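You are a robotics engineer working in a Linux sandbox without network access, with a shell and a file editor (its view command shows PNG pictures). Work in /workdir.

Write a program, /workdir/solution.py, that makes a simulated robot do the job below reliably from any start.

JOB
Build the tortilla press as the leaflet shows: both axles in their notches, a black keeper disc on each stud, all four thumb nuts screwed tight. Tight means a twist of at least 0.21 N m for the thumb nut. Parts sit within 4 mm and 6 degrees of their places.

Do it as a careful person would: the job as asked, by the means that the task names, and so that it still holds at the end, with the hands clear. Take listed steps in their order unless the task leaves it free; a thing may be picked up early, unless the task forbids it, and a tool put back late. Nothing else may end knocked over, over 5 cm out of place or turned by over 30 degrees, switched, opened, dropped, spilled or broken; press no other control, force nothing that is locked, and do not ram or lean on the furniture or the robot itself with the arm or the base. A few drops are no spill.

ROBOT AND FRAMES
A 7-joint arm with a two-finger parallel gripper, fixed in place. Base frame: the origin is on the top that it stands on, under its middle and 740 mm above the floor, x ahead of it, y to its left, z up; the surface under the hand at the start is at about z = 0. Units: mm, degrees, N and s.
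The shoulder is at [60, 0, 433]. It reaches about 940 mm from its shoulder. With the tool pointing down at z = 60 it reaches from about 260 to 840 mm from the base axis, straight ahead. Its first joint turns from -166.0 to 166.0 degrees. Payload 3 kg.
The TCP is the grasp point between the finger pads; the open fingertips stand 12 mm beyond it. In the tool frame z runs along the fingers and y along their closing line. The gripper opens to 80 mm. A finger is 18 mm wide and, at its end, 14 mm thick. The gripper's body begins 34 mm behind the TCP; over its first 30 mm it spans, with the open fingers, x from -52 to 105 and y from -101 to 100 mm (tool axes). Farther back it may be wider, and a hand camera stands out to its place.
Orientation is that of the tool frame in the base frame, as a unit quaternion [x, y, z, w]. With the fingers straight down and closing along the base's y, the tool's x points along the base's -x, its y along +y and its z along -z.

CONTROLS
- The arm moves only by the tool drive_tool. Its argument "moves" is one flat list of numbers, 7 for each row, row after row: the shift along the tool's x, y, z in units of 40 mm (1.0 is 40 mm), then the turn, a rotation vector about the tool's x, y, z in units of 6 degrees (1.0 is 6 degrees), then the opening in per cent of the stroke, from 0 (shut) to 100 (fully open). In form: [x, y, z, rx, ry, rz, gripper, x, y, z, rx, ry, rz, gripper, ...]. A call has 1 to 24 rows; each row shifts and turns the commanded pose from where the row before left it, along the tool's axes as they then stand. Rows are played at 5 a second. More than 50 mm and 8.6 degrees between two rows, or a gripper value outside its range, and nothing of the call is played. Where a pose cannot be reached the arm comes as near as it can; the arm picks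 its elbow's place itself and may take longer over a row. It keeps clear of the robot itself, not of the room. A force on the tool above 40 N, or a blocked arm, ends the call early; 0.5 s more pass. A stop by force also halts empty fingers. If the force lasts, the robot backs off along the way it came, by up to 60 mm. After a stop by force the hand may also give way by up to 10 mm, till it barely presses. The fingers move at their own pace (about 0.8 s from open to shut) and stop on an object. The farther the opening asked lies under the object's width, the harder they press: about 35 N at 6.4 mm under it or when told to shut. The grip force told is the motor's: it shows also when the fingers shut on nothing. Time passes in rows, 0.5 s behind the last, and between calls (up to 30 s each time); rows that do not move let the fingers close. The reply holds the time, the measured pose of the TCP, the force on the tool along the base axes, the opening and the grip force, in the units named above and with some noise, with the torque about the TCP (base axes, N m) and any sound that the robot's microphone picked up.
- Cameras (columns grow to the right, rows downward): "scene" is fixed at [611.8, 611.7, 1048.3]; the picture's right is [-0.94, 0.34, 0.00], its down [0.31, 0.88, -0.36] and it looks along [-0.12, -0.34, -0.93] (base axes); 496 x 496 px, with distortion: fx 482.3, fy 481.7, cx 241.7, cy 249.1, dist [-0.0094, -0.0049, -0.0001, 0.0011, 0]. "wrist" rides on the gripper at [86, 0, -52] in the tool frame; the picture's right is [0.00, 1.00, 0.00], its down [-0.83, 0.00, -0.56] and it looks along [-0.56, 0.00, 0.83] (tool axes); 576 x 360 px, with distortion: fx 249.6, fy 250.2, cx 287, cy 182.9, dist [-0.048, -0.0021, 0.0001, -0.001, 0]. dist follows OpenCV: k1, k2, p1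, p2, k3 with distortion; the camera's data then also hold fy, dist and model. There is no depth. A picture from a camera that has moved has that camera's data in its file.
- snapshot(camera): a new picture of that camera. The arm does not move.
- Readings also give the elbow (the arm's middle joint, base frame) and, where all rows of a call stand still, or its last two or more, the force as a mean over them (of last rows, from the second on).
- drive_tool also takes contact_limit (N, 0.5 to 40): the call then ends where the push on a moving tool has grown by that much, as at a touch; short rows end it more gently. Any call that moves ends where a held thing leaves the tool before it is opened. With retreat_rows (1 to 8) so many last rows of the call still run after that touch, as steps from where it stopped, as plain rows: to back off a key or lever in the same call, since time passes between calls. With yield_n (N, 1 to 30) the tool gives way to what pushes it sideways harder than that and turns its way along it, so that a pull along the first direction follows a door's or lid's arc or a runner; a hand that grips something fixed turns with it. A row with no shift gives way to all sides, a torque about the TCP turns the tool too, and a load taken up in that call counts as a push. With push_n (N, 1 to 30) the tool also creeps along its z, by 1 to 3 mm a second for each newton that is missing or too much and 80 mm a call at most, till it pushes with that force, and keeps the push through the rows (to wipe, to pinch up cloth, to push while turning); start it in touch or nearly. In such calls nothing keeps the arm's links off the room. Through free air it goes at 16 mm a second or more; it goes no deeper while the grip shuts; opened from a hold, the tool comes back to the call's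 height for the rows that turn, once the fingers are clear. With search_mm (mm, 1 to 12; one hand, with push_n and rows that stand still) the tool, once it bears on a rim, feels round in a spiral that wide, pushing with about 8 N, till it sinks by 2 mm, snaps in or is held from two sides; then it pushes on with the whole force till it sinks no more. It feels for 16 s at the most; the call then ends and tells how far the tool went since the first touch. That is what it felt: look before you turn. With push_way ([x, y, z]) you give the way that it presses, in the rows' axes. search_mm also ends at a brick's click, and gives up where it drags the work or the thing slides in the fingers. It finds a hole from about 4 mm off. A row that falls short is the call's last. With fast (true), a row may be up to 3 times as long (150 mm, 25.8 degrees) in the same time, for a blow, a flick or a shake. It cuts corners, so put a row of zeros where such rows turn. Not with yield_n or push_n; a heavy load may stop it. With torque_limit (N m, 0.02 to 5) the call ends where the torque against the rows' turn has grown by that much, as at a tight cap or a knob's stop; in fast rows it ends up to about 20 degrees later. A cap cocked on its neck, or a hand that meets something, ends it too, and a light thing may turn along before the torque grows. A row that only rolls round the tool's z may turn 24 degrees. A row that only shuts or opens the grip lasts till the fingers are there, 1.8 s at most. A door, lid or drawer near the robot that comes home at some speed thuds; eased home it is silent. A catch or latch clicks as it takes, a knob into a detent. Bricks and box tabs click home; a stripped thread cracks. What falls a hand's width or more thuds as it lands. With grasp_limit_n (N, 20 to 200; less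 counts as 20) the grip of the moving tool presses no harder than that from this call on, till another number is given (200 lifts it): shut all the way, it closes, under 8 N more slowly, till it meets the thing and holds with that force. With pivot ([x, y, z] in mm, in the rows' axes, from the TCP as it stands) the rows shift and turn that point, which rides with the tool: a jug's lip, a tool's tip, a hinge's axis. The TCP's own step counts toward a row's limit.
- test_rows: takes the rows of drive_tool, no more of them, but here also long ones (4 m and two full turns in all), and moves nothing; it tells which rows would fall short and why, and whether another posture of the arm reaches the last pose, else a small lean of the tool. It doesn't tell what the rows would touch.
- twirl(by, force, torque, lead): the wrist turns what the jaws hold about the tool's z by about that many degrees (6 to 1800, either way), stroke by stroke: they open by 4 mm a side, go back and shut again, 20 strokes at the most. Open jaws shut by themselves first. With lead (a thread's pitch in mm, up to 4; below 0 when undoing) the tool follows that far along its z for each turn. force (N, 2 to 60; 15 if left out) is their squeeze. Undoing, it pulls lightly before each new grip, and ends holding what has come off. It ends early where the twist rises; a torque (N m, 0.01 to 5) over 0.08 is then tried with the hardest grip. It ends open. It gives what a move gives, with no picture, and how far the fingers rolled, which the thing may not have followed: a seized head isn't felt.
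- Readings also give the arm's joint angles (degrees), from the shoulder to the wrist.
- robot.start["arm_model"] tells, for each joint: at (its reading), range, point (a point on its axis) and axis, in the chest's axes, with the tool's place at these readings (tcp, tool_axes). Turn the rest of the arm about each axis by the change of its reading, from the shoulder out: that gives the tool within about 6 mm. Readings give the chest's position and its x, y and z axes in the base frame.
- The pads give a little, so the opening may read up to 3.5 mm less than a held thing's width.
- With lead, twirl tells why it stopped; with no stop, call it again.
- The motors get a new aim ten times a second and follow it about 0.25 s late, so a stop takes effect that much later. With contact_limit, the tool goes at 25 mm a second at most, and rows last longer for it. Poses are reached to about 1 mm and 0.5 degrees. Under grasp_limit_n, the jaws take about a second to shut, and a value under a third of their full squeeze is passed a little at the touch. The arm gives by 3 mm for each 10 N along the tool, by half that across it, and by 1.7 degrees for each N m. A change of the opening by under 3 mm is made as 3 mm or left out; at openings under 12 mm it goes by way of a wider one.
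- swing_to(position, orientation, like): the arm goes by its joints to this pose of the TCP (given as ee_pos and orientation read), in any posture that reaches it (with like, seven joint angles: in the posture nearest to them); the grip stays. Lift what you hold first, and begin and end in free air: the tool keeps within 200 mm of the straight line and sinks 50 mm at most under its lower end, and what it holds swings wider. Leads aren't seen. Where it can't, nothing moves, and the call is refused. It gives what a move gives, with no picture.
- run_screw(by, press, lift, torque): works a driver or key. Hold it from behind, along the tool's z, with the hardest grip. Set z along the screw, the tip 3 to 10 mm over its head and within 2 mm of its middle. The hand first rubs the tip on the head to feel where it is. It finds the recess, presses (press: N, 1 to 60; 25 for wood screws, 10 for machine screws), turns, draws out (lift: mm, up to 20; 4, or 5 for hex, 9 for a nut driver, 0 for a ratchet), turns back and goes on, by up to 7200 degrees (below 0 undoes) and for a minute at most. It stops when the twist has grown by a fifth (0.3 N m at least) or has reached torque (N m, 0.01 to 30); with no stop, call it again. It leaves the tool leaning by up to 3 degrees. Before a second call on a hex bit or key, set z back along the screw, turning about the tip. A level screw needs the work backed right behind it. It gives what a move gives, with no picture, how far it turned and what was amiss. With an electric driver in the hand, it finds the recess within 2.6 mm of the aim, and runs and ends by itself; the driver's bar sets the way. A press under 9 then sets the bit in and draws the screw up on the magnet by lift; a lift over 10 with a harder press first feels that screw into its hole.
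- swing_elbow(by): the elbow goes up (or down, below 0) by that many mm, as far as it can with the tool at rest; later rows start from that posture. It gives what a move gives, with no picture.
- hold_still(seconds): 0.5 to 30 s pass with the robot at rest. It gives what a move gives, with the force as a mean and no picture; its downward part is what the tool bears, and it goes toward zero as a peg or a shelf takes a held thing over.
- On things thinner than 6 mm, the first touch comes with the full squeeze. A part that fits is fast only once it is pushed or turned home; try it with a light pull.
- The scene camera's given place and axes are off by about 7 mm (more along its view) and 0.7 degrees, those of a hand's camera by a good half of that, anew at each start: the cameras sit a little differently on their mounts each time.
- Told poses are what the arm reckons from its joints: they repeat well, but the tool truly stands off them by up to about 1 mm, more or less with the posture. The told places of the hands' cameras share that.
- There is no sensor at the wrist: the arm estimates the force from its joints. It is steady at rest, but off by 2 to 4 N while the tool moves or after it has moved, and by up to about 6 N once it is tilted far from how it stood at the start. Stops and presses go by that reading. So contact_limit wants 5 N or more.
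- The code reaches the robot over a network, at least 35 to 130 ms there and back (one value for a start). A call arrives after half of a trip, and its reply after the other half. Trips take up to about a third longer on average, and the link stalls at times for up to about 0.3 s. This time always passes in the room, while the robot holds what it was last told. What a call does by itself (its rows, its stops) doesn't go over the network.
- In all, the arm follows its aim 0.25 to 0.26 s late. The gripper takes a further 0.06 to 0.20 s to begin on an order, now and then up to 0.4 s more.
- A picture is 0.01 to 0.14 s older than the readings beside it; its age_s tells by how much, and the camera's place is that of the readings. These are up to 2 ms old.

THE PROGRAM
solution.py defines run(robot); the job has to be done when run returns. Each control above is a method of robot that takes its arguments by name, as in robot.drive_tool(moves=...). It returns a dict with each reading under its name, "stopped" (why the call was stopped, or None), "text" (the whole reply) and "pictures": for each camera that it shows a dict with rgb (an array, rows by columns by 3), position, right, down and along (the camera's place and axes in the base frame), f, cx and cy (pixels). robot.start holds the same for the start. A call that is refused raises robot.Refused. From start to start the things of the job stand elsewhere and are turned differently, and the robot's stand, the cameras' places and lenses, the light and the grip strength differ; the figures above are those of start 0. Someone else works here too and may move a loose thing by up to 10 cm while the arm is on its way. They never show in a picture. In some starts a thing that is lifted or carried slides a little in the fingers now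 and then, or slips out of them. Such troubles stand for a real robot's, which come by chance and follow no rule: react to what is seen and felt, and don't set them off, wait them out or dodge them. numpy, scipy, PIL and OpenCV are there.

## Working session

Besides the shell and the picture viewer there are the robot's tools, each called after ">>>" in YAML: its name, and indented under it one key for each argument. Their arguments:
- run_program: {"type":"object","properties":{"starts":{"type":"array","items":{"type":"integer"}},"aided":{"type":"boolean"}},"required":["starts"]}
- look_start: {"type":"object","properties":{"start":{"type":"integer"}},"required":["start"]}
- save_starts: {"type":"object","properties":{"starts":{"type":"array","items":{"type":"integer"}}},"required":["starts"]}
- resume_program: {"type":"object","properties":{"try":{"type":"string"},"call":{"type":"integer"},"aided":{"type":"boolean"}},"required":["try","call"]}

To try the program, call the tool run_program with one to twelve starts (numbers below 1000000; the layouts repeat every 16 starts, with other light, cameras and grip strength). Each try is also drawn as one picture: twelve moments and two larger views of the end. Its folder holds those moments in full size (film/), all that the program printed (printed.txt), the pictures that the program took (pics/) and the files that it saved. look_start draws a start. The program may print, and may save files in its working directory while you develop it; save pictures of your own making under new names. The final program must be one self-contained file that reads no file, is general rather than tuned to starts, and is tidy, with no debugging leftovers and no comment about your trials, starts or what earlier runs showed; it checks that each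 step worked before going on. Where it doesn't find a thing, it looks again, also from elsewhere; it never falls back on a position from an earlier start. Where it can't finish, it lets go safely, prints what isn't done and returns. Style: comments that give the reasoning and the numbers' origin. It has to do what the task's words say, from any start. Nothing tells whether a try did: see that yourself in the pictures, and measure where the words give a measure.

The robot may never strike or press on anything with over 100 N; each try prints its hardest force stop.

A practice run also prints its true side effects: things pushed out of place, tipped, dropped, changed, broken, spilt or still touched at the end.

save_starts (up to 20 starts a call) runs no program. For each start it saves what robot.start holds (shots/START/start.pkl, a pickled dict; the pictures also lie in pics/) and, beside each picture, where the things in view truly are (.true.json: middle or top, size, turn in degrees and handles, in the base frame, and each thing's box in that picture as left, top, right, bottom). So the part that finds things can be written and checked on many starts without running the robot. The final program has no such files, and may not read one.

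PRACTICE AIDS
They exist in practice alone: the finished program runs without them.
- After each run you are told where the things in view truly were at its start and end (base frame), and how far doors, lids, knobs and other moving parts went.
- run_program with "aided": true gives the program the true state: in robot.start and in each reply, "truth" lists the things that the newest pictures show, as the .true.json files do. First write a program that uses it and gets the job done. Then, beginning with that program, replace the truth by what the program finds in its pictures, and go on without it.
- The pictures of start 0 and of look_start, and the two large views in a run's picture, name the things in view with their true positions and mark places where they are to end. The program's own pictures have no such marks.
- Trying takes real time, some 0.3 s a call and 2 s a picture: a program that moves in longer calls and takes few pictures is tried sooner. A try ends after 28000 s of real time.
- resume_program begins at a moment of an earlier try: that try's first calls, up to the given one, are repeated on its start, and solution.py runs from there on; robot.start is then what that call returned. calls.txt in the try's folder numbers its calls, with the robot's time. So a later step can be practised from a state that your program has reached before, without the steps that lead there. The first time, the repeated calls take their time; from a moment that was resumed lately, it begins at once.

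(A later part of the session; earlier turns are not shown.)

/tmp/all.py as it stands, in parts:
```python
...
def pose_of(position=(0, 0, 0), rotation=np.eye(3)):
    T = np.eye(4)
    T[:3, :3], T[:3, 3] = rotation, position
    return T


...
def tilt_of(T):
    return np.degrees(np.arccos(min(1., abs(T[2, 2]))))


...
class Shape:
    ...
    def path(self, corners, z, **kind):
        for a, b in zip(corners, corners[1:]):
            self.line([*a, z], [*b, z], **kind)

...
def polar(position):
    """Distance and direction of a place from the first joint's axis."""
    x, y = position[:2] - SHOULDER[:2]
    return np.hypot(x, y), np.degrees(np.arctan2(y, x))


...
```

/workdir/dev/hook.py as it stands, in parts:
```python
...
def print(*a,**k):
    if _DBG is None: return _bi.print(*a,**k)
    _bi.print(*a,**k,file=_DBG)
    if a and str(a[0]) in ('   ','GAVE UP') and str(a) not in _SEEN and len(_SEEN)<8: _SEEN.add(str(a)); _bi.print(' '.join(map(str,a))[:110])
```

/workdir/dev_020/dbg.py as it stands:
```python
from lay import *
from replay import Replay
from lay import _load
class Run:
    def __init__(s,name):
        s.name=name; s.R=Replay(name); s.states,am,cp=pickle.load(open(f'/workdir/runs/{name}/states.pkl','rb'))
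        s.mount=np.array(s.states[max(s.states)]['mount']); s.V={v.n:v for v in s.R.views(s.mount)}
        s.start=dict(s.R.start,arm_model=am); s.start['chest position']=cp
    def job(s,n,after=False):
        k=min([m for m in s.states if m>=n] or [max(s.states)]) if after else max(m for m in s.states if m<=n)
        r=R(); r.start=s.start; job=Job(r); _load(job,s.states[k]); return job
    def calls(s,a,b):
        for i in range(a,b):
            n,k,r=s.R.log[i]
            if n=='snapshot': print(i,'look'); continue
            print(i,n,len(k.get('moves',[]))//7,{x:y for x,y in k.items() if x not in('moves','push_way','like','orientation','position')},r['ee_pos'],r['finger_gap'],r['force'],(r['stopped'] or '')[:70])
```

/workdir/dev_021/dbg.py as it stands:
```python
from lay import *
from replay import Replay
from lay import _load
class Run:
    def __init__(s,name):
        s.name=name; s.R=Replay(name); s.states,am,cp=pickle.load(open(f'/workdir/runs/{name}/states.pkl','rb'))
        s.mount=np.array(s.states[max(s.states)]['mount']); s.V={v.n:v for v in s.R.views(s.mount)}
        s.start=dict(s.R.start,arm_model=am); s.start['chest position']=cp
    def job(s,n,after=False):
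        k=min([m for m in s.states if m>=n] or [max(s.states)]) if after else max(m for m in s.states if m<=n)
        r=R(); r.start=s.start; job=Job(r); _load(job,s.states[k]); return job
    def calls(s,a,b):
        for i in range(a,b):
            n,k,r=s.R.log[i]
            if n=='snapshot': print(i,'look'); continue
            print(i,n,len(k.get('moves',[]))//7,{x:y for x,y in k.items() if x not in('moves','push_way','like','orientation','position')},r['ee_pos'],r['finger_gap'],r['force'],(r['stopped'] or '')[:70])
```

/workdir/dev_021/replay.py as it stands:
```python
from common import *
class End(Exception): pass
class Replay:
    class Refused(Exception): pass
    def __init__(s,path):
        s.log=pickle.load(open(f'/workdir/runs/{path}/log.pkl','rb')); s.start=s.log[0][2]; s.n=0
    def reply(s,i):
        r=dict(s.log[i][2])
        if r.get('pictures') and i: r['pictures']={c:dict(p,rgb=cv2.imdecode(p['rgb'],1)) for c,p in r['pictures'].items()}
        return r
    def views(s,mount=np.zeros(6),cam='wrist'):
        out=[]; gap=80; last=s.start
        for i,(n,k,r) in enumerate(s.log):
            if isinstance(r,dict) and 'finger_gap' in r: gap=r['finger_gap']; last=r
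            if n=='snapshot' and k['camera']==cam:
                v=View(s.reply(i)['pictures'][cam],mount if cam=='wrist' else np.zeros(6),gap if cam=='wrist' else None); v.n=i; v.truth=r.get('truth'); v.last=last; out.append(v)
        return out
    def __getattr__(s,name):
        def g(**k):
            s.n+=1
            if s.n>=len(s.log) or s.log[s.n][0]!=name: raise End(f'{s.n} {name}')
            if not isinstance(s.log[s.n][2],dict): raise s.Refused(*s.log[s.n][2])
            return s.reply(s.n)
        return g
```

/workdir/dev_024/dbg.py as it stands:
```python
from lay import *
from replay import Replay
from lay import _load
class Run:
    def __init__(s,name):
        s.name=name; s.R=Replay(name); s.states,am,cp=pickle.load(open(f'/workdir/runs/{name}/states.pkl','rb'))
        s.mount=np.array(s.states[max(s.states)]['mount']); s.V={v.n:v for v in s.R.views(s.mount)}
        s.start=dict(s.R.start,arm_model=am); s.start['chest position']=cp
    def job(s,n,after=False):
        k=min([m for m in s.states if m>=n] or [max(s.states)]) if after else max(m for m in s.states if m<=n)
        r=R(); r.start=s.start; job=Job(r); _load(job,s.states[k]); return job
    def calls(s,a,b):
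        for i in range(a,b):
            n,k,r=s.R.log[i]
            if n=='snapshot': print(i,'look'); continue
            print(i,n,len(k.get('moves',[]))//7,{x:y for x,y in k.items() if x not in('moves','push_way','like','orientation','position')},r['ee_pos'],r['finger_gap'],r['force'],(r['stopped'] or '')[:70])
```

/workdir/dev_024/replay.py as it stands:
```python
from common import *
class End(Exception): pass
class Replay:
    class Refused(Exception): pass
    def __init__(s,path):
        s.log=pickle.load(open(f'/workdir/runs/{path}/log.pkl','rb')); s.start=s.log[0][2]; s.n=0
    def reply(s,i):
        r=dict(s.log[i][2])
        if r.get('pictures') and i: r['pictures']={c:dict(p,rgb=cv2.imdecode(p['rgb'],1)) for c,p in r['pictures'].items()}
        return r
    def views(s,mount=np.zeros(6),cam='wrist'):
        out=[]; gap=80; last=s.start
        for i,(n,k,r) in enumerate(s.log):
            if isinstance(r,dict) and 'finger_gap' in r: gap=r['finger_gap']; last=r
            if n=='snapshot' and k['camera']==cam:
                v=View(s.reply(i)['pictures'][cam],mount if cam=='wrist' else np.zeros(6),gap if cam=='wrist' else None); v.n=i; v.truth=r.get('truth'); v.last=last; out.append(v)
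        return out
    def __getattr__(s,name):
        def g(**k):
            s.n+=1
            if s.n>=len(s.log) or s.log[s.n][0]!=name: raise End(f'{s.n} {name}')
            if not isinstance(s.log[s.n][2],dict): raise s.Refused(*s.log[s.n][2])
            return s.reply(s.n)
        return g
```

```bash
cd /workdir/dev; cat p1_shapes.py; cat dbg.py ed.py x6.py x8.py
```

```text
"""Build the tortilla press in the leaflet's order: yoke, top plate, posts, lever, discs, nuts.

Every part is found by matching a wire model of it to the pictures. The wrist camera's mount is
calibrated on the press base first. Grasps are chosen by their clearance from all that is known.
A held part is measured again in the fingers, against the base, just before it is set down.

Units are mm, degrees and N. A pose is a 4 x 4 matrix.
"""
import contextlib
import copy
import functools
import itertools

import cv2
import numpy as np
from scipy.ndimage import gaussian_filter
from scipy.spatial import cKDTree
from scipy.spatial.transform import Rotation

inv, norm = np.linalg.inv, np.linalg.norm


# ---------------------------------------------------------------------------------------- poses

def pose_of(position=(0, 0, 0), rotation=np.eye(3)):
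    T = np.eye(4)
    T[:3, :3], T[:3, 3] = rotation, position
    return T


def twist(v):
    """The pose made of a shift v[:3] and a rotation vector v[3:]."""
    return pose_of(v[:3], Rotation.from_rotvec(v[3:], degrees=True).as_matrix())


def untwist(T):
    return np.r_[T[:3, 3], Rotation.from_matrix(T[:3, :3]).as_rotvec(degrees=True)]


def flat(x=0., y=0., z=0., yaw=0.):
    return twist([x, y, z, 0, 0, yaw])


def apply(T, points):
    return points @ T[:3, :3].T + T[:3, 3]


def raised(T, dz):
    return flat(z=dz) @ T


def wrap(angle):
    return (angle + 180) % 360 - 180


def yaw_of(T):
    """Heading of a pose's y axis, so that it serves for parts and for the downward tool alike."""
    return np.degrees(np.arctan2(-T[0, 1], T[1, 1]))


def tilt_of(T):
    return np.degrees(np.arccos(min(1., abs(T[2, 2]))))


def heading(angle):
    return np.array([np.cos(np.radians(angle)), np.sin(np.radians(angle)), 0.])


DOWN = pose_of(rotation=np.diag([-1., 1., -1.]))  # the tool with its fingers straight down


# --------------------------------------------------------------------------------------- models

class Shape:
    """A thing in its own frame (z = 0 at its foot): points along its edges, and solid boxes."""

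    def __init__(self):
        self.point, self.tangent = np.zeros((0, 3)), np.zeros((0, 3))
        self.edge = np.zeros(0, int)
        self.groove = np.zeros(0, bool)   # a thin dark line, not a step in colour
        self.search = np.zeros(0, bool)   # level, and seen from any side: used to find the thing
        self.weight, self.radius = np.zeros(0), np.zeros(0)
        self.outward = np.zeros((0, 3))   # at a rounded edge, from the middle of the rounding
        self.boxes = np.zeros((0, 2, 3))
        self.drum = None                  # radius and height of a round part
        self.sheet = False                # its boxes only stand in for it, and hide none of its edges
        self.dim = .01                    # about how much of a rounded edge may be lost in the shade
        self.face = np.zeros((0, 3))      # points at which its colour is read

    def add(self, point, tangent, groove=False, search=False, weight=1., radius=0.):
        n = len(point)
        self.point, self.tangent = np.r_[self.point, point], np.r_[self.tangent, tangent]
        self.edge = np.r_[self.edge, [len(self.edge)] * n]
        self.groove, self.search = np.r_[self.groove, [groove] * n], np.r_[self.search, [search] * n]
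        self.weight, self.radius = np.r_[self.weight, [weight] * n], np.r_[self.radius, [radius] * n]
        self.outward = np.r_[self.outward, np.zeros((n, 3))]

    def line(self, a, b, trim=2., gap=2., **kind):
        """Corners are rounded, so a line is trimmed at both ends."""
        a, b = np.array(a, float), np.array(b, float)
        length = norm(b - a)
        along = np.linspace(trim, length - trim, max(2, int((length - 2 * trim) / gap) + 1))
        self.add(a + along[:, None] * (b - a) / length, np.tile((b - a) / length, (len(along), 1)), **kind)

    def path(self, corners, z, **kind):
        for a, b in zip(corners, corners[1:]):
            self.line([*a, z], [*b, z], **kind)

    def rect(self, x0, x1, y0, y1, z, **kind):
        self.path([(x0, y0), (x1, y0), (x1, y1), (x0, y1), (x0, y0)], z, **kind)

    def ring(self, x, y, z, r, gap=1.2, **kind):
        a = np.linspace(0, 2 * np.pi, int(2 * np.pi * r / gap), endpoint=False)
        self.add(np.c_[x + r * np.cos(a), y + r * np.sin(a), 0 * a + z],
                 np.c_[-np.sin(a), np.cos(a), 0 * a], **kind)

    def rod(self, a, b, r, **kind):
        """A rod's two edges lie where the view grazes it; see outline()."""
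        self.line(a, b, radius=r, **kind)
        self.line(a, b, radius=-r, **kind)
        across = r * (np.array(a) == b)
        self.box(*np.c_[np.minimum(a, b) - .7 * across, np.maximum(a, b) + .7 * across].ravel())

    def box(self, x0, x1, y0, y1, z0, z1):
        corners = np.sort([[x0, y0, z0], [x1, y1, z1]], axis=0)
        self.boxes = np.r_[self.boxes, corners[None]]

    def block(self, x0, x1, y0, y1, z0, z1, r, foot=True, gap=3., trim=1.):
        """A box whose edges are rounded by r."""
        self.box(x0, x1, y0, y1, z0, z1)
        for z, up in ((z1, 1), (z0, -1))[:1 + foot]:
            corners = [(x0 + r, y0 + r), (x1 - r, y0 + r), (x1 - r, y1 - r), (x0 + r, y1 - r)]
            for a, b in zip(corners, corners[1:] + corners):
                first = len(self.point)
                short = norm(np.subtract(a, b)) < 30   # few points would fix the length too weakly
                self.line([*a, z - up * r], [*b, z - up * r], trim, 1 if short else gap, search=up > 0, radius=r)
                self.outward[first:] = (np.cross(self.tangent[-1], [0, 0, 1]) + [0, 0, up]) / np.sqrt(2)

    def join(self, other, T):
        """Take in another shape that stands square to this one, at the pose T."""
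        self.edge = np.r_[self.edge, other.edge + len(self.edge)]
        self.point = np.r_[self.point, apply(T, other.point)]
        self.tangent = np.r_[self.tangent, other.tangent @ T[:3, :3].T]
        self.outward = np.r_[self.outward, other.outward @ T[:3, :3].T]
        self.boxes = np.r_[self.boxes, np.sort(apply(T, other.boxes), axis=1)]
        for name in ("groove", "search", "weight", "radius"):
            setattr(self, name, np.r_[getattr(self, name), getattr(other, name)])

    def outline(self, eye, lost=0.):
        """The edge points as seen from the eye, and which of them are mere changes of shade."""
        side = np.cross(self.tangent, self.point - eye)
        side /= norm(side, axis=1)[:, None] + 1e-9
        facing = (side * self.outward).sum(1)
        side[facing < 0] *= -1
        soft = self.outward.any(1) & (abs(facing) < .66)  # the view doesn't graze the rounding
        side[soft] = self.outward[soft]
        return self.point + side * (self.radius - lost * self.outward.any(1))[:, None], soft

    def shows(self, eye):
        """Which edge points are sharp and not hidden by the thing itself."""
        points, soft = self.outline(eye)
        if not self.drum:
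            return ~soft & (self.sheet | ~blocked(points, eye, self.boxes, -.9))
        radius, height = self.drum
        facing = (((eye - points) * points)[:, :2].sum(1) > 0) & (norm(points[:, :2], axis=1) > radius / 2)
        return ~soft & (facing | ((points[:, 2] > height / 2) == (eye[2] > height / 2)))


# All sizes were measured by fitting these models to close pictures of the parts.
BASE_TOP = 36.
TALL_STUDS = [(104., -44.), (104., 44.)]      # up to z = 117, in the posts' pockets
SHORT_STUDS = [(-104., -66.), (-104., 66.)]   # up to z = 83, for the yoke
STUD_TOP = {**dict.fromkeys(TALL_STUDS, 117.), **dict.fromkeys(SHORT_STUDS, 83.)}
TRAY_FLOOR = 4.


def base_shape():
    s = Shape()
    s.block(-128, 128, -90, 90, 0, BASE_TOP, 1, foot=False, gap=4)
    for r in (71.7, 50.8):
        s.ring(0, 0, BASE_TOP, r, gap=4, groove=True, search=True)
    for side in (-1, 1):
        s.rect(87.4, 120.6, side * 13.4, side * 60.6, BASE_TOP, trim=3, gap=3, search=True)
    for (x, y), top in STUD_TOP.items():
        s.rod([x, y, BASE_TOP], [x, y, top], 3.8, trim=3, gap=3)
        s.ring(x, y, top, 3.)
    s.face = np.array([[x, y, BASE_TOP] for x in (-120, -90, 0, 84) for y in (-85, 85)])
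    return s


def yoke_shape():
    s = Shape()
    for side in (-1, 1):
        inner, outer, notch = side * 31.2, side * 83.8, side * 55
        s.path([(4.5, inner), (18, inner), (18, outer), (-18, outer), (-18, inner), (-4.5, inner)],
               26, trim=1.5, search=True)
        s.path([(-4.5, inner), (-4.5, notch), (4.5, notch), (4.5, inner)], 26, trim=1.5, search=True)
        s.ring(0, side * 66, 26, 4.5, search=True, weight=2.)
        s.ring(0, side * 66, 0, 4.5)
        s.line([side * 18, -31, 8], [side * 18, 31, 8], gap=3)
        for x, (y, z) in itertools.product((-17.7, 17.7), ((inner, 8), (outer, 0))):
            s.line([x, y, z], [x, y, 26], gap=4, weight=.5)
        s.box(-18, 18, inner, outer, 0, 26)
    s.rect(-18, 18, -84, 84, 0, trim=3, gap=4, weight=.5)
    s.box(-18, 18, -84, 84, 0, 8)
    s.face = np.array([[x, y, 26.] for x in (-11, 11) for y in (-76, -50, 50, 76)])
    return s


def plate_shape():
    s = Shape()
    s.block(-62, 98, -80, 80, 0, 20, 2, gap=4)
    s.block(-5, 21, -72, 72, 20, 44, 3)      # the pressure bar
    s.block(-98, -42, -30, 30, 12, 30, 2, foot=False)   # the hinge tab
    for side in (-1, 1):
        s.rod([-86, side * 30, 22], [-86, side * 53, 22], 3., weight=.5)
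    s.face = np.array([[x, y, 20.] for x in (50, 85) for y in (-60, -20, 20, 60)])
    return s


def post_shape():
    s = Shape()
    s.path([(4.5, -22.8), (15.9, -22.8), (15.9, 22.8), (-15.9, 22.8), (-15.9, -22.8), (-4.5, -22.8)],
           64, search=True)
    s.path([(-4.5, -23), (-4.5, -3.8), (4.5, -3.8), (4.5, -23)], 64, trim=1.5, search=True, weight=1.5)
    for a, b in (((-4.5, 64), (-4.5, 55)), ((-4.5, 55), (4.5, 55)), ((4.5, 55), (4.5, 64))):   # the notch from the side
        s.line([a[0], -22.8, a[1]], [b[0], -22.8, b[1]], trim=1.5, weight=1.5)
    s.ring(0, 7, 64, 4.5, search=True, weight=2.)
    s.ring(0, 7, 0, 4.5, weight=2.)
    s.rect(-15.9, 15.9, -22.8, 22.8, 0, trim=3, gap=3, weight=.5)
    for x, y in itertools.product((-15.5, 15.5), (-22.5, 22.5)):
        s.line([x, y, 0], [x, y, 64], gap=4, weight=.7)
    s.box(-16, 16, -23, 23, 0, 64)
    s.face = np.array([[x, y, 64.] for x in (-10, 10) for y in (-15, 0, 15)])
    return s


def lever_shape():
    s = Shape()
    s.block(-108, 108, -12.5, 12.5, 0, 22, 3)
    for side in (-1, 1):
        s.rod([96, side * 12.5, 11], [96, side * 31.8, 11], 3.9, gap=1, weight=.5)
        a = np.radians(np.arange(30, 151, 15))   # the axle's ends tell how far off the lever is
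        s.add(np.c_[96 + 3.9 * np.cos(a), 0 * a + side * 31.8, 11 + 3.9 * np.sin(a)], np.c_[-np.sin(a), 0 * a, np.cos(a)])
    s.face, s.dim = np.array([[x, 0, 22.] for x in range(-90, 91, 20)]), .5
    return s


def round_shape(radius, height, bore, r):
    """A drum whose rims are rounded by r."""
    s = Shape()
    for z, up in ((height, 1), (0, -1)):
        first = len(s.point)
        s.ring(0, 0, z - up * r, radius - r, gap=2, search=up > 0, radius=r, weight=1. if r or up > 0 else .5)
        if r:
            s.outward[first:] = (np.cross(s.tangent[first:], [0, 0, 1]) + [0, 0, up]) / np.sqrt(2)
        s.ring(0, 0, z, bore, search=up > 0, weight=1. if r else 1.5)
    for a in (15, 45, 75):  # three boxes inside the circle
        x, y = radius * heading(a)[:2]
        s.box(-x, x, -y, y, 0, height)
    s.drum = radius, height
    s.face = np.array([.65 * radius * heading(a) + [0, 0, height] for a in range(0, 360, 30)])
    return s


def leaflet_shape():
    """A sheet 420 wide that leans back by 30 degrees; as a solid, a flight of low steps."""
    s = Shape()
    s.line([-210, -96, 0], [210, -96, 0], gap=8, search=True)
    s.line([-210, 54, 265], [210, 54, 265], gap=8, search=True)
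    for x in (-210, 210):
        s.line([x, -96, 0], [x, 54, 265], gap=6)
    for z in np.arange(0, 265, 265 / 20):
        s.box(-210, 210, -93 + z * 150 / 265, 96 - z * 36 / 265, z, z + 265 / 20)
    s.face = np.array([[x, -96 + z * 150 / 265, z] for x in range(-200, 201, 50) for z in (10, 90, 170, 255)])
    s.sheet = True
    return s


def tray_shape():
    """Only the rim is a solid: the floor is what the fingers are meant to come down to."""
    s = Shape()
    s.block(-150, 150, -160, 160, 0, 9, 3, gap=6, trim=15)
    s.boxes = s.boxes[:0]
    for side in (-1, 1):
        s.box(side * 145, side * 150, -160, 160, -10, 9)
        s.box(-150, 150, side * 155, side * 160, -10, 9)
    s.face = np.array([[x, y, 7.] for x in (-130, -45, 45, 130) for y in (-140, -50, 50, 140)])
    return s


def stand_shape():
    """The robot's own plate, which overhangs the table, with its foot and the pole on it."""
    s = Shape()
    s.box(-205, 162, -155, 217, 68, 100)
    s.box(-130, 130, -130, 130, 0, 68)
    s.box(-100, 150, -100, 100, 100, 330)
    s.box(-195, -105, 120, 210, 100, 900)
    return s


SHAPES = {"base": base_shape(), "yoke": yoke_shape(), "plate": plate_shape(), "post": post_shape(),
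          "lever": lever_shape(), "disc": round_shape(19.9, 9., 5., 1.), "nut": round_shape(14.5, 15., 4.2, 0.),
          "leaflet": leaflet_shape(), "tray": tray_shape(), "stand": stand_shape()}


# The turns by which a part can come to lie on another face, upright first. Discs, nuts and lever are alike on top and below.
FACES = [twist([0, 0, 0, *turn]) for turn in ((0, 0, 0), (0, 90, 0), (0, -90, 0), (0, 180, 0), (90, 0, 0), (-90, 0, 0))]
RESTS = {"post": FACES, "yoke": FACES, "plate": FACES[:1], "lever": FACES[:1], "disc": FACES[:2], "nut": FACES[:2]}
SIGHTS = Rotation.random(200, random_state=0).apply([0, 0, 1.]).astype(np.float32)   # directions from all round


class Thing:
    def __init__(self, kind, pose, score=1.):
        self.kind, self.shape, self.pose, self.score = kind, SHAPES[kind], pose, score
        self.shown = 0.       # how many edge points the score rests on
        self.witnesses = []   # if it does not stand upright and level: the pictures that tell how it lies

    @property
    def position(self):
        return self.pose[:3, 3]

    def corners(self):
        """The corners of its boxes in the room, eight a box."""
        pick = np.array(list(itertools.product((0, 1), repeat=3)))
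        return apply(self.pose, self.shape.boxes[:, pick, np.arange(3)])

    def distance(self, points):
        return box_distance(apply(inv(self.pose), points), self.shape.boxes)


def middle_of(shape):
    return (shape.boxes[:, 0].min(0) + shape.boxes[:, 1].max(0)) / 2


@functools.lru_cache(None)
def inside_of(shape, count):
    """Points strewn through a part, a little way in from its faces."""
    points = np.random.default_rng(0).uniform(shape.boxes[:, 0].min(0), shape.boxes[:, 1].max(0), (20 * count, 3))
    return points[box_distance(points, shape.boxes) < -1.5][:count]


def box_edges(boxes, gap=6.):
    """Points along the edges of the boxes."""
    points = []
    for box in boxes:
        for axis in range(3):
            ticks = [box[:, k] for k in range(3)]
            ticks[axis] = np.linspace(*box[:, axis], int((box[1, axis] - box[0, axis]) / gap) + 2)
            points += itertools.product(*ticks)
    return np.unique(points, axis=0)


def box_distance(points, boxes):
    """Each point's distance from the nearest of the boxes; below zero inside."""
    out = np.maximum(boxes[:, None, 0] - points, points - boxes[:, None, 1])
    return (norm(np.maximum(out, 0), axis=2) + np.minimum(out.max(2), 0)).min(0)


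def blocked(points, eye, boxes, margin):
    """Whether any of the boxes, grown by the margin, lies between each point and the eye."""
    ray = eye - points
    ray = np.where(abs(ray) < 1e-6, 1e-6, ray)
    a, b = (boxes[:, None, 0] - margin - points) / ray, (boxes[:, None, 1] + margin - points) / ray
    enter, leave = np.minimum(a, b).max(2), np.maximum(a, b).min(2)
    return ((leave > np.maximum(enter, 0)) & (enter < 1)).any(0)


from lay import *
from replay import Replay
from lay import _load
class Lazy:
    def __init__(s,R,mount):
        s.R,s.mount,s.idx,s.c=R,mount,{},{}; last=R.start
        for i,(n,k,r) in enumerate(R.log):
            if isinstance(r,dict) and 'finger_gap' in r: last=r
            if n=='snapshot' and k['camera']=='wrist': s.idx[i]=last
    def __iter__(s): return iter(s.idx)
    def __contains__(s,i): return i in s.idx
    def items(s): return ((i,s[i]) for i in s.idx)
    def __getitem__(s,i):
        if i not in s.c:
            v=s.c[i]=View(s.R.reply(i)['pictures']['wrist'],s.mount,s.idx[i].get('finger_gap',80)); v.n=i; v.last=s.idx[i]
        return s.c[i]
class Run:
    def __init__(s,name):
        s.name=name; s.R=Replay(name); s.states,am,cp=pickle.load(open(f'/workdir/runs/{name}/states.pkl','rb'))
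        s.mount=np.array(s.states[max(s.states)]['mount']); s.V=Lazy(s.R,s.mount)
        s.start=dict(s.R.start,arm_model=am); s.start['chest position']=cp
    def job(s,n,after=False):
        k=min([m for m in s.states if m>=n] or [max(s.states)]) if after else max(m for m in s.states if m<=n)
        r=R(); r.start=s.start; job=Job(r); _load(job,s.states[k]); return job
    def calls(s,a,b):
        for i in range(a,b):
            n,k,r=s.R.log[i]
            if n=='snapshot': print(i,'look'); continue
            print(i,n,len(k.get('moves',[]))//7,{x:y for x,y in k.items() if x not in('moves','push_way','like','orientation','position')},r['ee_pos'],r['finger_gap'],r['force'],(r['stopped'] or '')[:70])
def sub(f,a,b,n=1):
    s=open(f).read(); assert s.count(a)==n,(f,a[:60],s.count(a)); open(f,'w').write(s.replace(a,b))
def between(f,a,b,new):
    s=open(f).read(); assert s.count(a)==1,(a,s.count(a)); i=s.index(a); j=s.index(b,i+len(a)); open(f,'w').write(s[:i]+new+s[j:])
from dbg import *
import common
class Pics:
    """plays the recorded wrist pictures back in order"""
    def __init__(s,U): s.U=U; s.k=iter(sorted(U.V))
    def view(s,job):
        k=next(s.k); v=s.U.V[k]; v.pose=v.told@twist(job.arm.mount); return v
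def survey(name,stop=True):
    U=Run(name); r=R(); r.start=U.start; job=Job(r); P=Pics(U)
    sc=[q for n,k,q in U.R.log if n=='snapshot' and k['camera']=='scene'][0]['pictures']['scene']; sc=dict(sc,rgb=cv2.imdecode(sc['rgb'],1)) if sc['rgb'].ndim==1 else sc
    job.view_from=lambda *a,**k:P.view(job); job.scene_view=lambda:View(sc); job.arm.fingers=job.arm.line=lambda *a,**k:0
    job.search=lambda *a:0
    return U,job
if __name__=='__main__':
    U,job=survey(sys.argv[1]); f0=common.fit
    def fit(t,vs,*a,**k):
        r=f0(t,vs,*a,**k)
        if t.kind=='tray' or k.get('mount') is not None: print(t.kind,t.position.round(),round(yaw_of(t.pose)),len(vs),'%.2f'%t.score,r)
        return r
    common.fit=fit; job.discover=lambda *a:0; job.survey()
from x6 import *
import gc
for name in sys.argv[1:]:
    U=Run(name); ks=sorted(U.V)[:20]; job=U.job(min(U.states)); job.trays=[]; job.loose=[]
    if name=='025_start65': job.base.pose=job.base.pose@flat(yaw=180)
    zs=[U.V[k].tool[2,3] for k in ks]; i0=[i for i,z in enumerate(zs) if z<270][3]
    views=[U.V[k] for k in ks[:i0+1]]; near=[U.V[k] for k in ks[i0+1:i0+7] if U.V[k].tool[2,3]>280]; c=job.base.position
    S=Survey(views,c[:2]-600,c[:2]+600,job.things()); out=[]
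    for t in S.find('tray',5,0.,(6,4,3,2,1.5)):
        if t.score<.4 or not all(norm(t.position - o.position) > 200 + 80 * (o.kind == "tray") for o in job.trays + [job.base]): continue
        p=t.position.copy(); s=t.score; vs=[v for v in near if norm(v.tool[:2,3]-p[:2])<250][:2]
        t.pose=flat(*p[:2],0,yaw_of(t.pose)); fit(t,vs,LYING,job.things(),(8,5,3,2,1.5)); out.append('%.2f>%.2f'%(s,t.score)+('' if s>.7 and t.score>.7 else str(p[:2].round()))); job.trays.append(t)
    print(name[9:],' '.join(out),end=' | ',flush=True); del U,S,views,near,job; gc.collect()
```

```bash
cd /workdir/dev; export OMP_NUM_THREADS=1 OPENBLAS_NUM_THREADS=1; cat x2.py; tail -32 ../runs/025_start71/debug.txt | cut -c1-220; cat lay.py; ls ../shots | head -30
```

```text
from dbg import *
U=Run(sys.argv[1])
for i in range(int(sys.argv[2]),int(sys.argv[3])):
    n,k,r=U.R.log[i]
    if n=='snapshot' or not isinstance(r,dict): print(i,n if isinstance(r,dict) else r); continue
    T=pose_of(r['ee_pos'],Rotation.from_quat(r['orientation']).as_matrix())
    print(i,n[:5],len(k.get('moves',[]))//7,np.round(r['ee_pos']).astype(int).tolist(),'tilt %.0f roll %.0f'%(tilt_of(T),roll_of(T)),np.round(r['joint angles']).astype(int).tolist(),(r['stopped'] or '')[:50],'SHORT' if 'short' in r['text'] or 'reach' in r['text'] else '')
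  untangled [-111.0, 45.0, 46.0, 87.0, -164.0, -33.0, 79.0]
    the arm did not get there (None)
[191]   grip [0.0, -0.0, -0.0, -0.0, 0.0, 0.1] 0.76 2 45.7
  untangled [-111.0, 44.0, 46.0, 87.0, -162.0, -33.0, 79.0]
    the arm did not get there (None)
[196]   grip [0.1, 0.0, -0.1, 0.0, 0.1, 0.0] 0.70 2 45.7
  untangled [-111.0, 44.0, 46.0, 87.0, -161.0, -33.0, 79.0]
    the arm did not get there (None)
[201]   grip [-0.1, -0.0, 0.1, 0.0, -0.1, -0.1] 0.74 2 45.7
  untangled [-113.0, 43.0, 49.0, 87.0, -164.0, -32.0, 82.0]
    the arm did not get there (None)
[206]   grip [0.0, -0.0, -0.0, -0.0, -0.0, 0.0] 0.74 2 45.7
  untangled [-113.0, 42.0, 49.0, 87.0, -162.0, -33.0, 82.0]
    the arm did not get there (None)
[211]   grip [0.0, 0.0, -0.0, 0.1, -0.0, -0.0] 0.74 2 45.7
  untangled [-113.0, 42.0, 48.0, 87.0, -162.0, -33.0, 82.0]
    the arm did not get there (None)
[216]   grip [-0.1, -0.1, 0.2, -0.1, 0.1, 0.0] 0.72 2 45.7
  untangled [-113.0, 43.0, 49.0, 87.0, -162.0, -33.0, 82.0]
    the arm did not get there (None)
GAVE UP the lever post 2 could not be put in place
[221]   grip [0.0, 0.0, 0.0, 0.0, 0.0, -0.0] 0.71 2 45.7
  untangled [-113.0, 43.0, 48.0, 87.0, -161.0, -33.0, 82.0]
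    the arm did not get there (None)
[226]   grip [0.0, -0.0, -0.0, -0.0, 0.1, 0.0] 0.71 2 45.7
  untangled [-113.0, 43.0, 48.0, 86.0, -161.0, -33.0, 82.0]
    the arm did not get there (None)
[231]   grip [0.0, 0.0, 0.0, 0.0, -0.1, -0.0] 0.69 2 45.7
  untangled [-113.0, 43.0, 48.0, 86.0, -160.0, -33.0, 81.0]
    the arm did not get there (None)
  stop stopped in row 3: the force on the tool changed by as much as was asked; the commanded pose now lies 45.7
  untangled [-71.0, 9.0, 1.0, 123.0, 79.0, 34.0, -136.0]
from common import *
exec(open('/workdir/dev/hook.py').read().split("def _dump")[1].join(['def _dump','']).split('def _mark')[0])
class R: pass
def layout(s):
    run={0:'007_start0',1:'017_start1',5:'017_start5',6:'017_start6'}.get(s,f'018_start{s}')
    st=pickle.load(open(f'/workdir/runs/{run}/states.pkl','rb'))[0]; st=st[min(st)]
    r=R(); r.start=pickle.load(open(f'/workdir/shots/{s}/start.pkl','rb')); job=Job(r); _load(job,st)
    if s==10: job.leaflet=Thing('leaflet',flat(539,78,5,-180))
    if s==15: job.leaflet=Thing('leaflet',flat(524,-21,4,-178.3))
    job.trays=[t for t in job.trays if abs(t.position[2])<8 and norm(t.position-job.base.position)>200]
    return job
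def draw(job,k=.42,extra=()):
    im=np.full((int(760*k),int(1200*k),3),255,np.uint8)
    T=inv(flat(*job.trays[0].position[:2],0,0)); a=polar(job.base.position)[1]
    rot=0 if a>0 else (45 if a>-40 else 90)
    f=lambda p:((apply(flat(yaw=rot),p)[...,:2]*[1,-1]+[130,640])*k).round().astype(np.int32)
    for t in job.things()+list(extra):
        c={'tray':(200,200,200),'stand':(150,150,255),'leaflet':(150,220,150),'base':(230,170,90),'plate':(230,140,0),'yoke':(120,60,20),'post':(120,60,20),'lever':(220,0,0),'disc':(0,0,0),'nut':(200,180,0)}[t.kind]
        for b in t.corners(): cv2.polylines(im,[cv2.convexHull(f(b))],True,c,1)
    for r in (230,782): cv2.circle(im,tuple(f(SHOULDER).tolist()),int(r*k),(255,0,255),1)
    return im
if __name__=='__main__':
    ims=[]
    for s in range(16):
        job=layout(s); im=draw(job); cv2.putText(im,str(s),(5,20),0,.7,(0,0,0),2); ims.append(im)
        tr=truth(s); err=[]
        for t in job.loose+[job.base]:
            o=min((o for o in tr if o.kind==t.kind),key=lambda o:norm(o.position-t.position))
            d=t.position-o.position; a=0 if t.shape.drum else wrap(yaw_of(t.pose)-yaw_of(o.pose))
            if t.kind=='yoke': a=wrap(2*a)/2
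            if norm(d[:2])>2.5 or abs(d[2])>2.5 or abs(a)>2.5: err.append((t.kind,d.round(1).tolist(),round(a),round(t.score,2)))
        print(s,len(job.loose),err)
    sheet(ims,3)
0
1
10
11
12
13
14
15
2
3
4
5
6
7
8
9
```

```bash
cd /workdir/dev; export OMP_NUM_THREADS=1 OPENBLAS_NUM_THREADS=1; grep -n "untangled" -B12 ../runs/025_start71/debug.txt | head -60 | cut -c1-200; python x2.py 025_start71 160 196; python - <<'E'
import pickle
s=pickle.load(open('/workdir/shots/0/start.pkl','rb')); print(s['arm_model']['range'])
E
```

```text
1:  untangled [-35.0, -34.0, -2.0, 159.0, -1.0, 55.0, -104.0]
2-  SLIDE disc [ 532.1 -385.6   -0. ]
3-  slide disc 10 0 30.0
4-  plan disc cost 0.0 open 0 [0.0, 0.0, 21.0, 0.0, 0.0, 0.0] [0.0, 0.0, 0.0] tilt 0
5-  take [532.1, -385.8, -0.0] -0.0 score 0.91 last 0.83 tilt 0.0
6-  hunt disc [542.0, -386.0, -0.0] [([543.0, -387.0, 4.0], [-0.04, -0.01, 1.0], 0.92, 258, 0.92), ([543.0, -387.0, 4.0], [-0.03, 0.02, 1.0], 0.92, 258, 0.92), ([543.0, -387.0, 4.0], [0.01, 0.03, 1.0]
7-[45] [45] hinge yoke
8-[45]   plan yoke cost 8.1 open 63 [0.0, -58.0, 22.0, 0.0, 0.0, 180.0] [0.0, 0.0, 0.0] tilt 0
9:  untangled [-39.0, 12.0, 0.0, 113.0, 2.0, 48.0, -194.0]
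--
34-  gap 45.8 34.4 [0.4, -0.1, -0.4, 0.4, -0.0, -0.2]
35-  grip [-1.2, 0.3, 0.4, -0.3, 0.4, 0.5] 0.74 2 45.8
36-  grip [0.3, -0.2, -0.2, -0.0, 0.0, -0.5] 0.71 2 45.8
37-  base [-1.3, -0.5, -0.0, -0.0, 0.0, -0.0] 0.77 0.77
38-  grip [-0.0, -0.1, 0.0, -0.1, 0.1, -0.1] 0.73 2 45.8
39-[110]   stop stopped in row 17: the force on the tool changed by as much as was asked; the commanded pose now lie 45.8
40-  lowered [-1.2, -0.2, -3.9, -0.3, 0.3, -0.1] h 3.9 [-0.5, -0.6, -0.1]
41-  rocked [-0.8, -0.7, 0.0, -0.3, 0.3, 0.0] [-1.5, 1.2, 0.6]
42-[115]   base [-0.0, -0.2, -0.1, -0.0, -0.0, 0.1] 0.73 0.73
43-  placed [-1.1, -0.4, -0.7, -0.1, 1.7, -0.6] 0.74
44-[117] lever post 2
45-[117]   plan post cost 13.3 open 51 [0.0, 2.0, 57.0, 0.0, 0.0, -90.0] [0.0, 0.0, 20.0] tilt 0
46:  untangled [-41.0, -8.0, -2.0, 136.0, -0.0, 52.0, 48.0]
--
62-    the arm did not get there (None)
63-[161]   grip [-0.1, -0.1, 0.2, -0.1, 0.1, 0.0] 0.77 2 45.8
64-    the arm did not get there (None)
65-[166]   grip [0.1, 0.1, -0.1, 0.1, 0.0, -0.1] 0.74 2 45.8
66-    the arm did not get there (None)
67-[171]   grip [-0.0, -0.0, 0.1, -0.0, -0.0, 0.0] 0.78 2 45.8
68-    the arm did not get there (None)
69-[176]   grip [0.0, 0.0, -0.1, 0.0, 0.0, -0.1] 0.76 2 45.8
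70-    the arm did not get there (None)
71-[181]   grip [0.0, -0.0, -0.0, -0.0, 0.0, 0.0] 0.78 2 45.8
72-    the arm did not get there (None)
73-[186]   grip [-0.1, 0.0, 0.2, 0.2, -0.2, -0.3] 0.76 2 45.7
74:  untangled [-111.0, 45.0, 46.0, 87.0, -164.0, -33.0, 79.0]
75-    the arm did not get there (None)
76-[191]   grip [0.0, -0.0, -0.0, -0.0, 0.0, 0.1] 0.76 2 45.7
77:  untangled [-111.0, 44.0, 46.0, 87.0, -162.0, -33.0, 79.0]
78-    the arm did not get there (None)
79-[196]   grip [0.1, 0.0, -0.1, 0.0, 0.1, 0.0] 0.70 2 45.7
80:  untangled [-111.0, 44.0, 46.0, 87.0, -161.0, -33.0, 79.0]
81-    the arm did not get there (None)
82-[201]   grip [-0.1, -0.0, 0.1, 0.0, -0.1, -0.1] 0.74 2 45.7
83:  untangled [-113.0, 43.0, 49.0, 87.0, -164.0, -32.0, 82.0]
84-    the arm did not get there (None)
85-[206]   grip [0.0, -0.0, -0.0, -0.0, -0.0, 0.0] 0.74 2 45.7
86:  untangled [-113.0, 42.0, 49.0, 87.0, -162.0, -33.0, 82.0]
87-    the arm did not get there (None)
88-[211]   grip [0.0, 0.0, -0.0, 0.1, -0.0, -0.0] 0.74 2 45.7
89:  untangled [-113.0, 42.0, 48.0, 87.0, -162.0, -33.0, 82.0]
90-    the arm did not get there (None)
91-[216]   grip [-0.1, -0.1, 0.2, -0.1, 0.1, 0.0] 0.72 2 45.7
92:  untangled [-113.0, 43.0, 49.0, 87.0, -162.0, -33.0, 82.0]
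93-    the arm did not get there (None)
94-GAVE UP the lever post 2 could not be put in place
95-[221]   grip [0.0, 0.0, 0.0, 0.0, 0.0, -0.0] 0.71 2 45.7
96:  untangled [-113.0, 43.0, 48.0, 87.0, -161.0, -33.0, 82.0]
97-    the arm did not get there (None)
160 drive 7 [346, -561, 263] tilt 41 roll 80 [-103, 49, 38, 86, -164, -32, 70]  SHORT
161 drive 11 [346, -564, 262] tilt 41 roll 79 [-103, 50, 37, 86, -163, -33, 70]  SHORT
162 snapshot
163 drive 11 [345, -566, 261] tilt 42 roll 78 [-104, 50, 38, 86, -163, -33, 69]  SHORT
164 drive 11 [344, -568, 261] tilt 42 roll 78 [-104, 51, 38, 85, -162, -33, 70]  SHORT
165 drive 7 [345, -566, 280] tilt 42 roll 77 [-104, 48, 38, 86, -161, -33, 70]  SHORT
166 drive 11 [344, -568, 279] tilt 42 roll 77 [-104, 48, 38, 86, -161, -33, 70]  SHORT
167 snapshot
168 drive 11 [344, -570, 279] tilt 43 roll 77 [-104, 49, 38, 86, -160, -33, 70]  SHORT
169 drive 11 [343, -571, 278] tilt 43 roll 76 [-106, 50, 40, 85, -164, -33, 73]  SHORT
170 drive 6 [344, -570, 290] tilt 43 roll 76 [-106, 48, 41, 86, -164, -33, 73]  SHORT
171 drive 12 [342, -571, 290] tilt 43 roll 76 [-106, 48, 41, 86, -163, -33, 73]  SHORT
172 snapshot
173 drive 12 [343, -572, 289] tilt 44 roll 75 [-106, 49, 40, 86, -163, -33, 73]  SHORT
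174 drive 12 [342, -573, 289] tilt 44 roll 75 [-106, 49, 40, 85, -163, -33, 73]  SHORT
175 drive 6 [342, -571, 308] tilt 44 roll 75 [-107, 46, 41, 87, -161, -33, 73]  SHORT
176 drive 12 [342, -573, 308] tilt 45 roll 75 [-107, 47, 41, 86, -161, -33, 73]  SHORT
177 snapshot
178 drive 12 [342, -574, 307] tilt 45 roll 75 [-107, 47, 41, 86, -161, -33, 73]  SHORT
179 drive 12 [342, -575, 306] tilt 45 roll 74 [-106, 47, 40, 86, -161, -33, 74]  SHORT
180 drive 6 [342, -573, 318] tilt 45 roll 74 [-108, 46, 44, 87, -164, -33, 76]  SHORT
181 drive 13 [342, -575, 318] tilt 45 roll 74 [-108, 46, 43, 86, -164, -33, 76]  SHORT
182 snapshot
183 drive 12 [341, -576, 316] tilt 45 roll 73 [-108, 47, 43, 86, -163, -33, 76]  SHORT
184 drive 11 [341, -578, 316] tilt 46 roll 73 [-109, 47, 44, 86, -163, -33, 76]  SHORT
185 drive 5 [341, -577, 327] tilt 46 roll 73 [-109, 46, 43, 86, -162, -33, 76]  SHORT
186 drive 12 [340, -578, 326] tilt 46 roll 72 [-109, 46, 44, 87, -162, -33, 76]  SHORT
187 snapshot
188 drive 12 [341, -579, 325] tilt 46 roll 72 [-109, 46, 44, 86, -162, -33, 76]  SHORT
189 drive 12 [340, -581, 324] tilt 47 roll 72 [-109, 46, 43, 86, -161, -33, 76]  SHORT
190 drive 5 [340, -579, 342] tilt 47 roll 71 [-111, 45, 46, 87, -164, -33, 79]  SHORT
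191 ('it found no way there; nothing moved',)
192 drive 12 [340, -580, 342] tilt 47 roll 71 [-111, 45, 46, 86, -164, -33, 79]  SHORT
193 snapshot
194 drive 12 [341, -580, 342] tilt 47 roll 71 [-110, 45, 46, 86, -164, -33, 79]  SHORT
195 drive 12 [340, -581, 341] tilt 47 roll 70 [-110, 46, 46, 86, -163, -33, 79]  SHORT
[[-164.0, 164.0], [-99.0, 99.0], [-164.0, 164.0], [6.0, 174.0], [-164.0, 164.0], [-33.0, 179.0], [-209.0, 119.0]]
```

```bash
cd /workdir/dev; export OMP_NUM_THREADS=1 OPENBLAS_NUM_THREADS=1; sed -n 44,62p ../runs/025_start71/debug.txt | cut -c1-200; python x2.py 025_start71 128 161;  python x2.py 025_start71 232 250
```

```text
[117] lever post 2
[117]   plan post cost 13.3 open 51 [0.0, 2.0, 57.0, 0.0, 0.0, -90.0] [0.0, 0.0, 20.0] tilt 0
  untangled [-41.0, -8.0, -2.0, 136.0, -0.0, 52.0, 48.0]
  take [243.0, -214.7, 3.9] -113.9 score 0.71 last 0.75 tilt 0.0
  gap 31.9 35.6 [0.0, 0.4, -0.8, 0.1, -0.3, -0.3]
  grip [2.3, 0.1, 0.2, -0.4, -0.6, 0.1] 0.67 2 31.9
  INJECTED post
  stop the held thing left the tool 0.0
    the post slipped out of the fingers
[131]   hunt post [317.0, -300.0, 189.0] [([304.0, -237.0, 22.0], [-1.0, 0.02, -0.08], 0.67, 396, 0.82), ([304.0, -237.0, 22.0], [1.0, 0.01, 0.08], 0.65, 391, 0.81)]
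  plan post cost 18.5 open 56 [0.0, 0.0, 57.0, 0.0, -65.0, 0.0] [0.0, -0.0, 0.0] tilt 30
  take [302.9, -268.8, 25.1] 87.4 score 0.56 last 0.63 tilt 85.1
  gap 45.8 34.8 [0.3, -0.3, 0.3, 0.1, 0.3, 0.0]
  grip [-0.2, 0.0, -1.3, -0.3, -1.0, 0.6] 0.76 2 45.8
    the arm did not get there (None)
[151]   grip [-0.4, 0.2, 0.6, 0.3, -0.2, -0.3] 0.65 2 45.8
    the arm did not get there (None)
[156]   grip [-0.1, -0.2, -0.0, -0.2, 0.1, 0.2] 0.73 2 45.8
    the arm did not get there (None)
128 snapshot
129 drive 19 [324, -308, 214] tilt 0 roll 83 [-48, 2, -1, 155, 0, 22, -83]  
130 drive 3 [324, -308, 214] tilt 0 roll 83 [-48, 2, -1, 155, 0, 22, -83]  
131 hold_ 0 [324, -308, 214] tilt 0 roll 83 [-48, 2, -1, 155, 0, 22, -83]  
132 drive 2 [324, -308, 214] tilt 0 roll 83 [-48, 2, -1, 155, 0, 22, -83]  
133 drive 16 [290, -262, 210] tilt 7 roll -4 [-51, -4, 2, 170, -4, 7, 7]  
134 snapshot
135 drive 20 [301, -335, 210] tilt 1 roll 119 [-48, 4, -6, 154, 0, 22, -118]  
136 snapshot
137 drive 14 [325, -309, 210] tilt 7 roll 184 [-50, 3, 0, 159, 1, 10, -184]  
138 snapshot
139 drive 14 [308, -175, 85] tilt 30 roll 123 [-40, 23, 8, 156, -114, 32, -6]  
140 snapshot
141 drive 6 [306, -192, 56] tilt 30 roll 125 [-41, 30, 7, 152, -121, 34, -2]  
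142 snapshot
143 drive 15 [306, -213, 20] tilt 30 roll 129 [-43, 38, 5, 146, -127, 35, 2]  
144 drive 2 [306, -213, 20] tilt 30 roll 129 [-43, 38, 5, 146, -127, 36, 2]  
145 drive 6 [305, -213, 44] tilt 30 roll 129 [-42, 33, 5, 149, -125, 34, -1]  
146 snapshot
147 drive 24 [350, -550, 202] tilt 37 roll 85 [-97, 54, 32, 83, -163, -33, 63]  SHORT
148 drive 1 [350, -550, 201] tilt 37 roll 85 [-97, 54, 31, 84, -163, -33, 63]  
149 drive 9 [350, -553, 202] tilt 37 roll 84 [-97, 55, 31, 83, -162, -33, 64]  SHORT
150 drive 8 [350, -551, 224] tilt 38 roll 83 [-98, 52, 31, 85, -161, -33, 64]  SHORT
151 drive 10 [350, -554, 224] tilt 38 roll 83 [-98, 52, 31, 85, -161, -33, 64]  SHORT
152 snapshot
153 drive 10 [348, -556, 223] tilt 39 roll 82 [-100, 53, 34, 84, -164, -33, 66]  SHORT
154 drive 10 [348, -558, 223] tilt 39 roll 82 [-100, 53, 34, 84, -163, -33, 66]  SHORT
155 drive 8 [348, -556, 242] tilt 39 roll 81 [-100, 50, 34, 86, -162, -33, 66]  SHORT
156 drive 10 [347, -559, 242] tilt 40 roll 81 [-101, 51, 34, 86, -161, -33, 66]  SHORT
157 snapshot
158 drive 10 [347, -561, 242] tilt 40 roll 80 [-101, 51, 34, 85, -161, -33, 66]  SHORT
159 drive 10 [346, -564, 241] tilt 41 roll 80 [-101, 52, 34, 84, -161, -33, 66]  SHORT
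160 drive 7 [346, -561, 263] tilt 41 roll 80 [-103, 49, 38, 86, -164, -32, 70]  SHORT
232 drive 4 [338, -586, 380] tilt 50 roll 68 [-113, 43, 48, 87, -161, -33, 82]  
233 ('it found no way there; nothing moved',)
234 drive 13 [338, -588, 379] tilt 50 roll 67 [-113, 43, 48, 86, -161, -33, 82]  SHORT
235 snapshot
236 drive 13 [338, -588, 379] tilt 50 roll 67 [-113, 43, 48, 86, -161, -33, 82]  SHORT
237 drive 13 [338, -588, 378] tilt 50 roll 67 [-113, 43, 48, 86, -161, -33, 82]  SHORT
238 drive 4 [338, -588, 380] tilt 50 roll 67 [-113, 43, 48, 86, -161, -33, 82]  
239 ('it found no way there; nothing moved',)
240 drive 13 [338, -589, 379] tilt 50 roll 67 [-113, 43, 48, 86, -161, -33, 82]  SHORT
241 snapshot
242 drive 13 [338, -589, 379] tilt 50 roll 67 [-113, 43, 48, 86, -161, -33, 82]  SHORT
243 drive 13 [337, -590, 378] tilt 50 roll 67 [-113, 43, 48, 86, -161, -33, 82]  SHORT
244 drive 4 [338, -590, 380] tilt 51 roll 67 [-113, 43, 48, 86, -160, -33, 81]  
245 ('it found no way there; nothing moved',)
246 drive 13 [338, -590, 380] tilt 51 roll 67 [-113, 43, 48, 86, -160, -33, 81]  SHORT
247 drive 24 [337, -589, 283] tilt 51 roll 67 [-111, 50, 40, 92, -144, -26, 58]  
248 drive 24 [336, -587, 187] tilt 51 roll 67 [-113, 63, 41, 90, -143, -20, 47]  
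249 drive 24 [335, -586, 91] tilt 51 roll 67 [-113, 78, 41, 83, -143, -17, 37]  
```

```bash
cd /workdir/dev; export OMP_NUM_THREADS=1 OPENBLAS_NUM_THREADS=1; cat > y1.py <<'E'
from dbg import *
import glob,os,gc
for d in sorted(glob.glob('/workdir/runs/02[0-5]_*')):
    if not os.path.exists(d+'/log.pkl'): continue
    log=pickle.load(open(d+'/log.pkl','rb')); out=[]; on=False
    for i,(n,k,r) in enumerate(log):
        if isinstance(r,dict) and 'joint angles' in r and n!='snapshot':
            j=np.round(r['joint angles']).astype(int).tolist()
            if abs(j[4])>90 and not on:
                T=pose_of(r['ee_pos'],Rotation.from_quat(r['orientation']).as_matrix()); out.append((i,round(polar(T[:3,3])[0]),round(T[2,3]),round(tilt_of(T)),j[2],j[4],j[5]))
            on=abs(j[4])>90
    if out: print(os.path.basename(d),out)
    del log; gc.collect()
E
python y1.py
```

```text
020_start16 [(143, 332, 46, 0, 28, -101, 19), (355, 305, 95, 0, 14, -92, 6)]
020_start19 [(172, 379, 46, 0, 35, -92, 24), (287, 499, 92, 20, 0, -101, 8), (291, 520, 35, 19, -2, -101, 7)]
020_start24 [(155, 377, 46, 0, 32, -92, 22)]
020_start25 [(151, 332, 47, 0, 28, -101, 19), (252, 388, 77, 40, 34, -119, 55)]
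020_start30 [(105, 268, 88, 0, -11, 112, 5), (365, 242, 87, 10, 128, 99, 37)]
021_start34 [(197, 333, 46, 0, 20, -101, 13), (291, 306, 98, 0, 17, -91, 7)]
021_start39 [(118, 285, 88, 0, 12, -103, 6), (136, 427, 93, 0, 119, 91, 50)]
021_start45 [(252, 370, 32, 0, -25, 93, 17), (274, 295, 93, 0, -39, 98, 20), (375, 322, 39, 0, 29, -105, 20)]
023_start33 [(130, 357, 18, 0, -2, -99, -1)]
023_start36 [(388, 357, 111, 40, 4, -118, 38)]
023_start37 [(175, 334, 46, 0, 33, -102, 23), (330, 304, 96, 0, 23, -92, 10)]
024_start55 [(177, 404, 127, 22, -33, -97, 3), (240, 272, 78, 47, 16, -116, 58)]
024_start60 [(103, 333, 87, 28, 30, -123, 38), (113, 331, 84, 32, 22, -123, 39), (123, 330, 84, 32, 13, -123, 36), (173, 395, 96, 24, -8, 94, 25), (391, 418, 81, 51, -17, -98, 40)]
025_start64 [(288, 309, 92, 0, -34, 94, 17)]
025_start65 [(318, 457, 95, 32, 14, -139, 24), (358, 346, 28, 1, 14, -97, 9)]
025_start66 [(100, 356, 58, 0, 40, -96, 28), (306, 368, 33, 0, 32, -97, 23), (370, 306, 39, 0, 16, -111, 11)]
025_start68 [(86, 275, 88, 0, 12, -107, 6), (148, 242, 84, 11, -22, 113, 4), (180, 261, 58, 40, -14, -93, 32), (255, 391, 18, 1, -28, 92, 21), (293, 331, 32, 0, -19, 104, 13)]
025_start71 [(139, 303, 85, 30, 8, -114, 32), (256, 633, 280, 51, 2, 93, 33)]
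025_start76 [(192, 405, 153, 34, 9, 94, 27), (294, 327, 34, 0, -7, 108, 5)]
025_start77 [(223, 401, 58, 20, -4, -94, 16)]
025_start78 [(156, 380, 79, 45, 5, -140, 47), (169, 344, 101, 49, -2, 146, 52), (447, 325, 94, 5, 0, 111, 0), (513, 327, 40, 15, -2, 95, 16), (521, 333, 30, 0, 0, 109, 0)]
```

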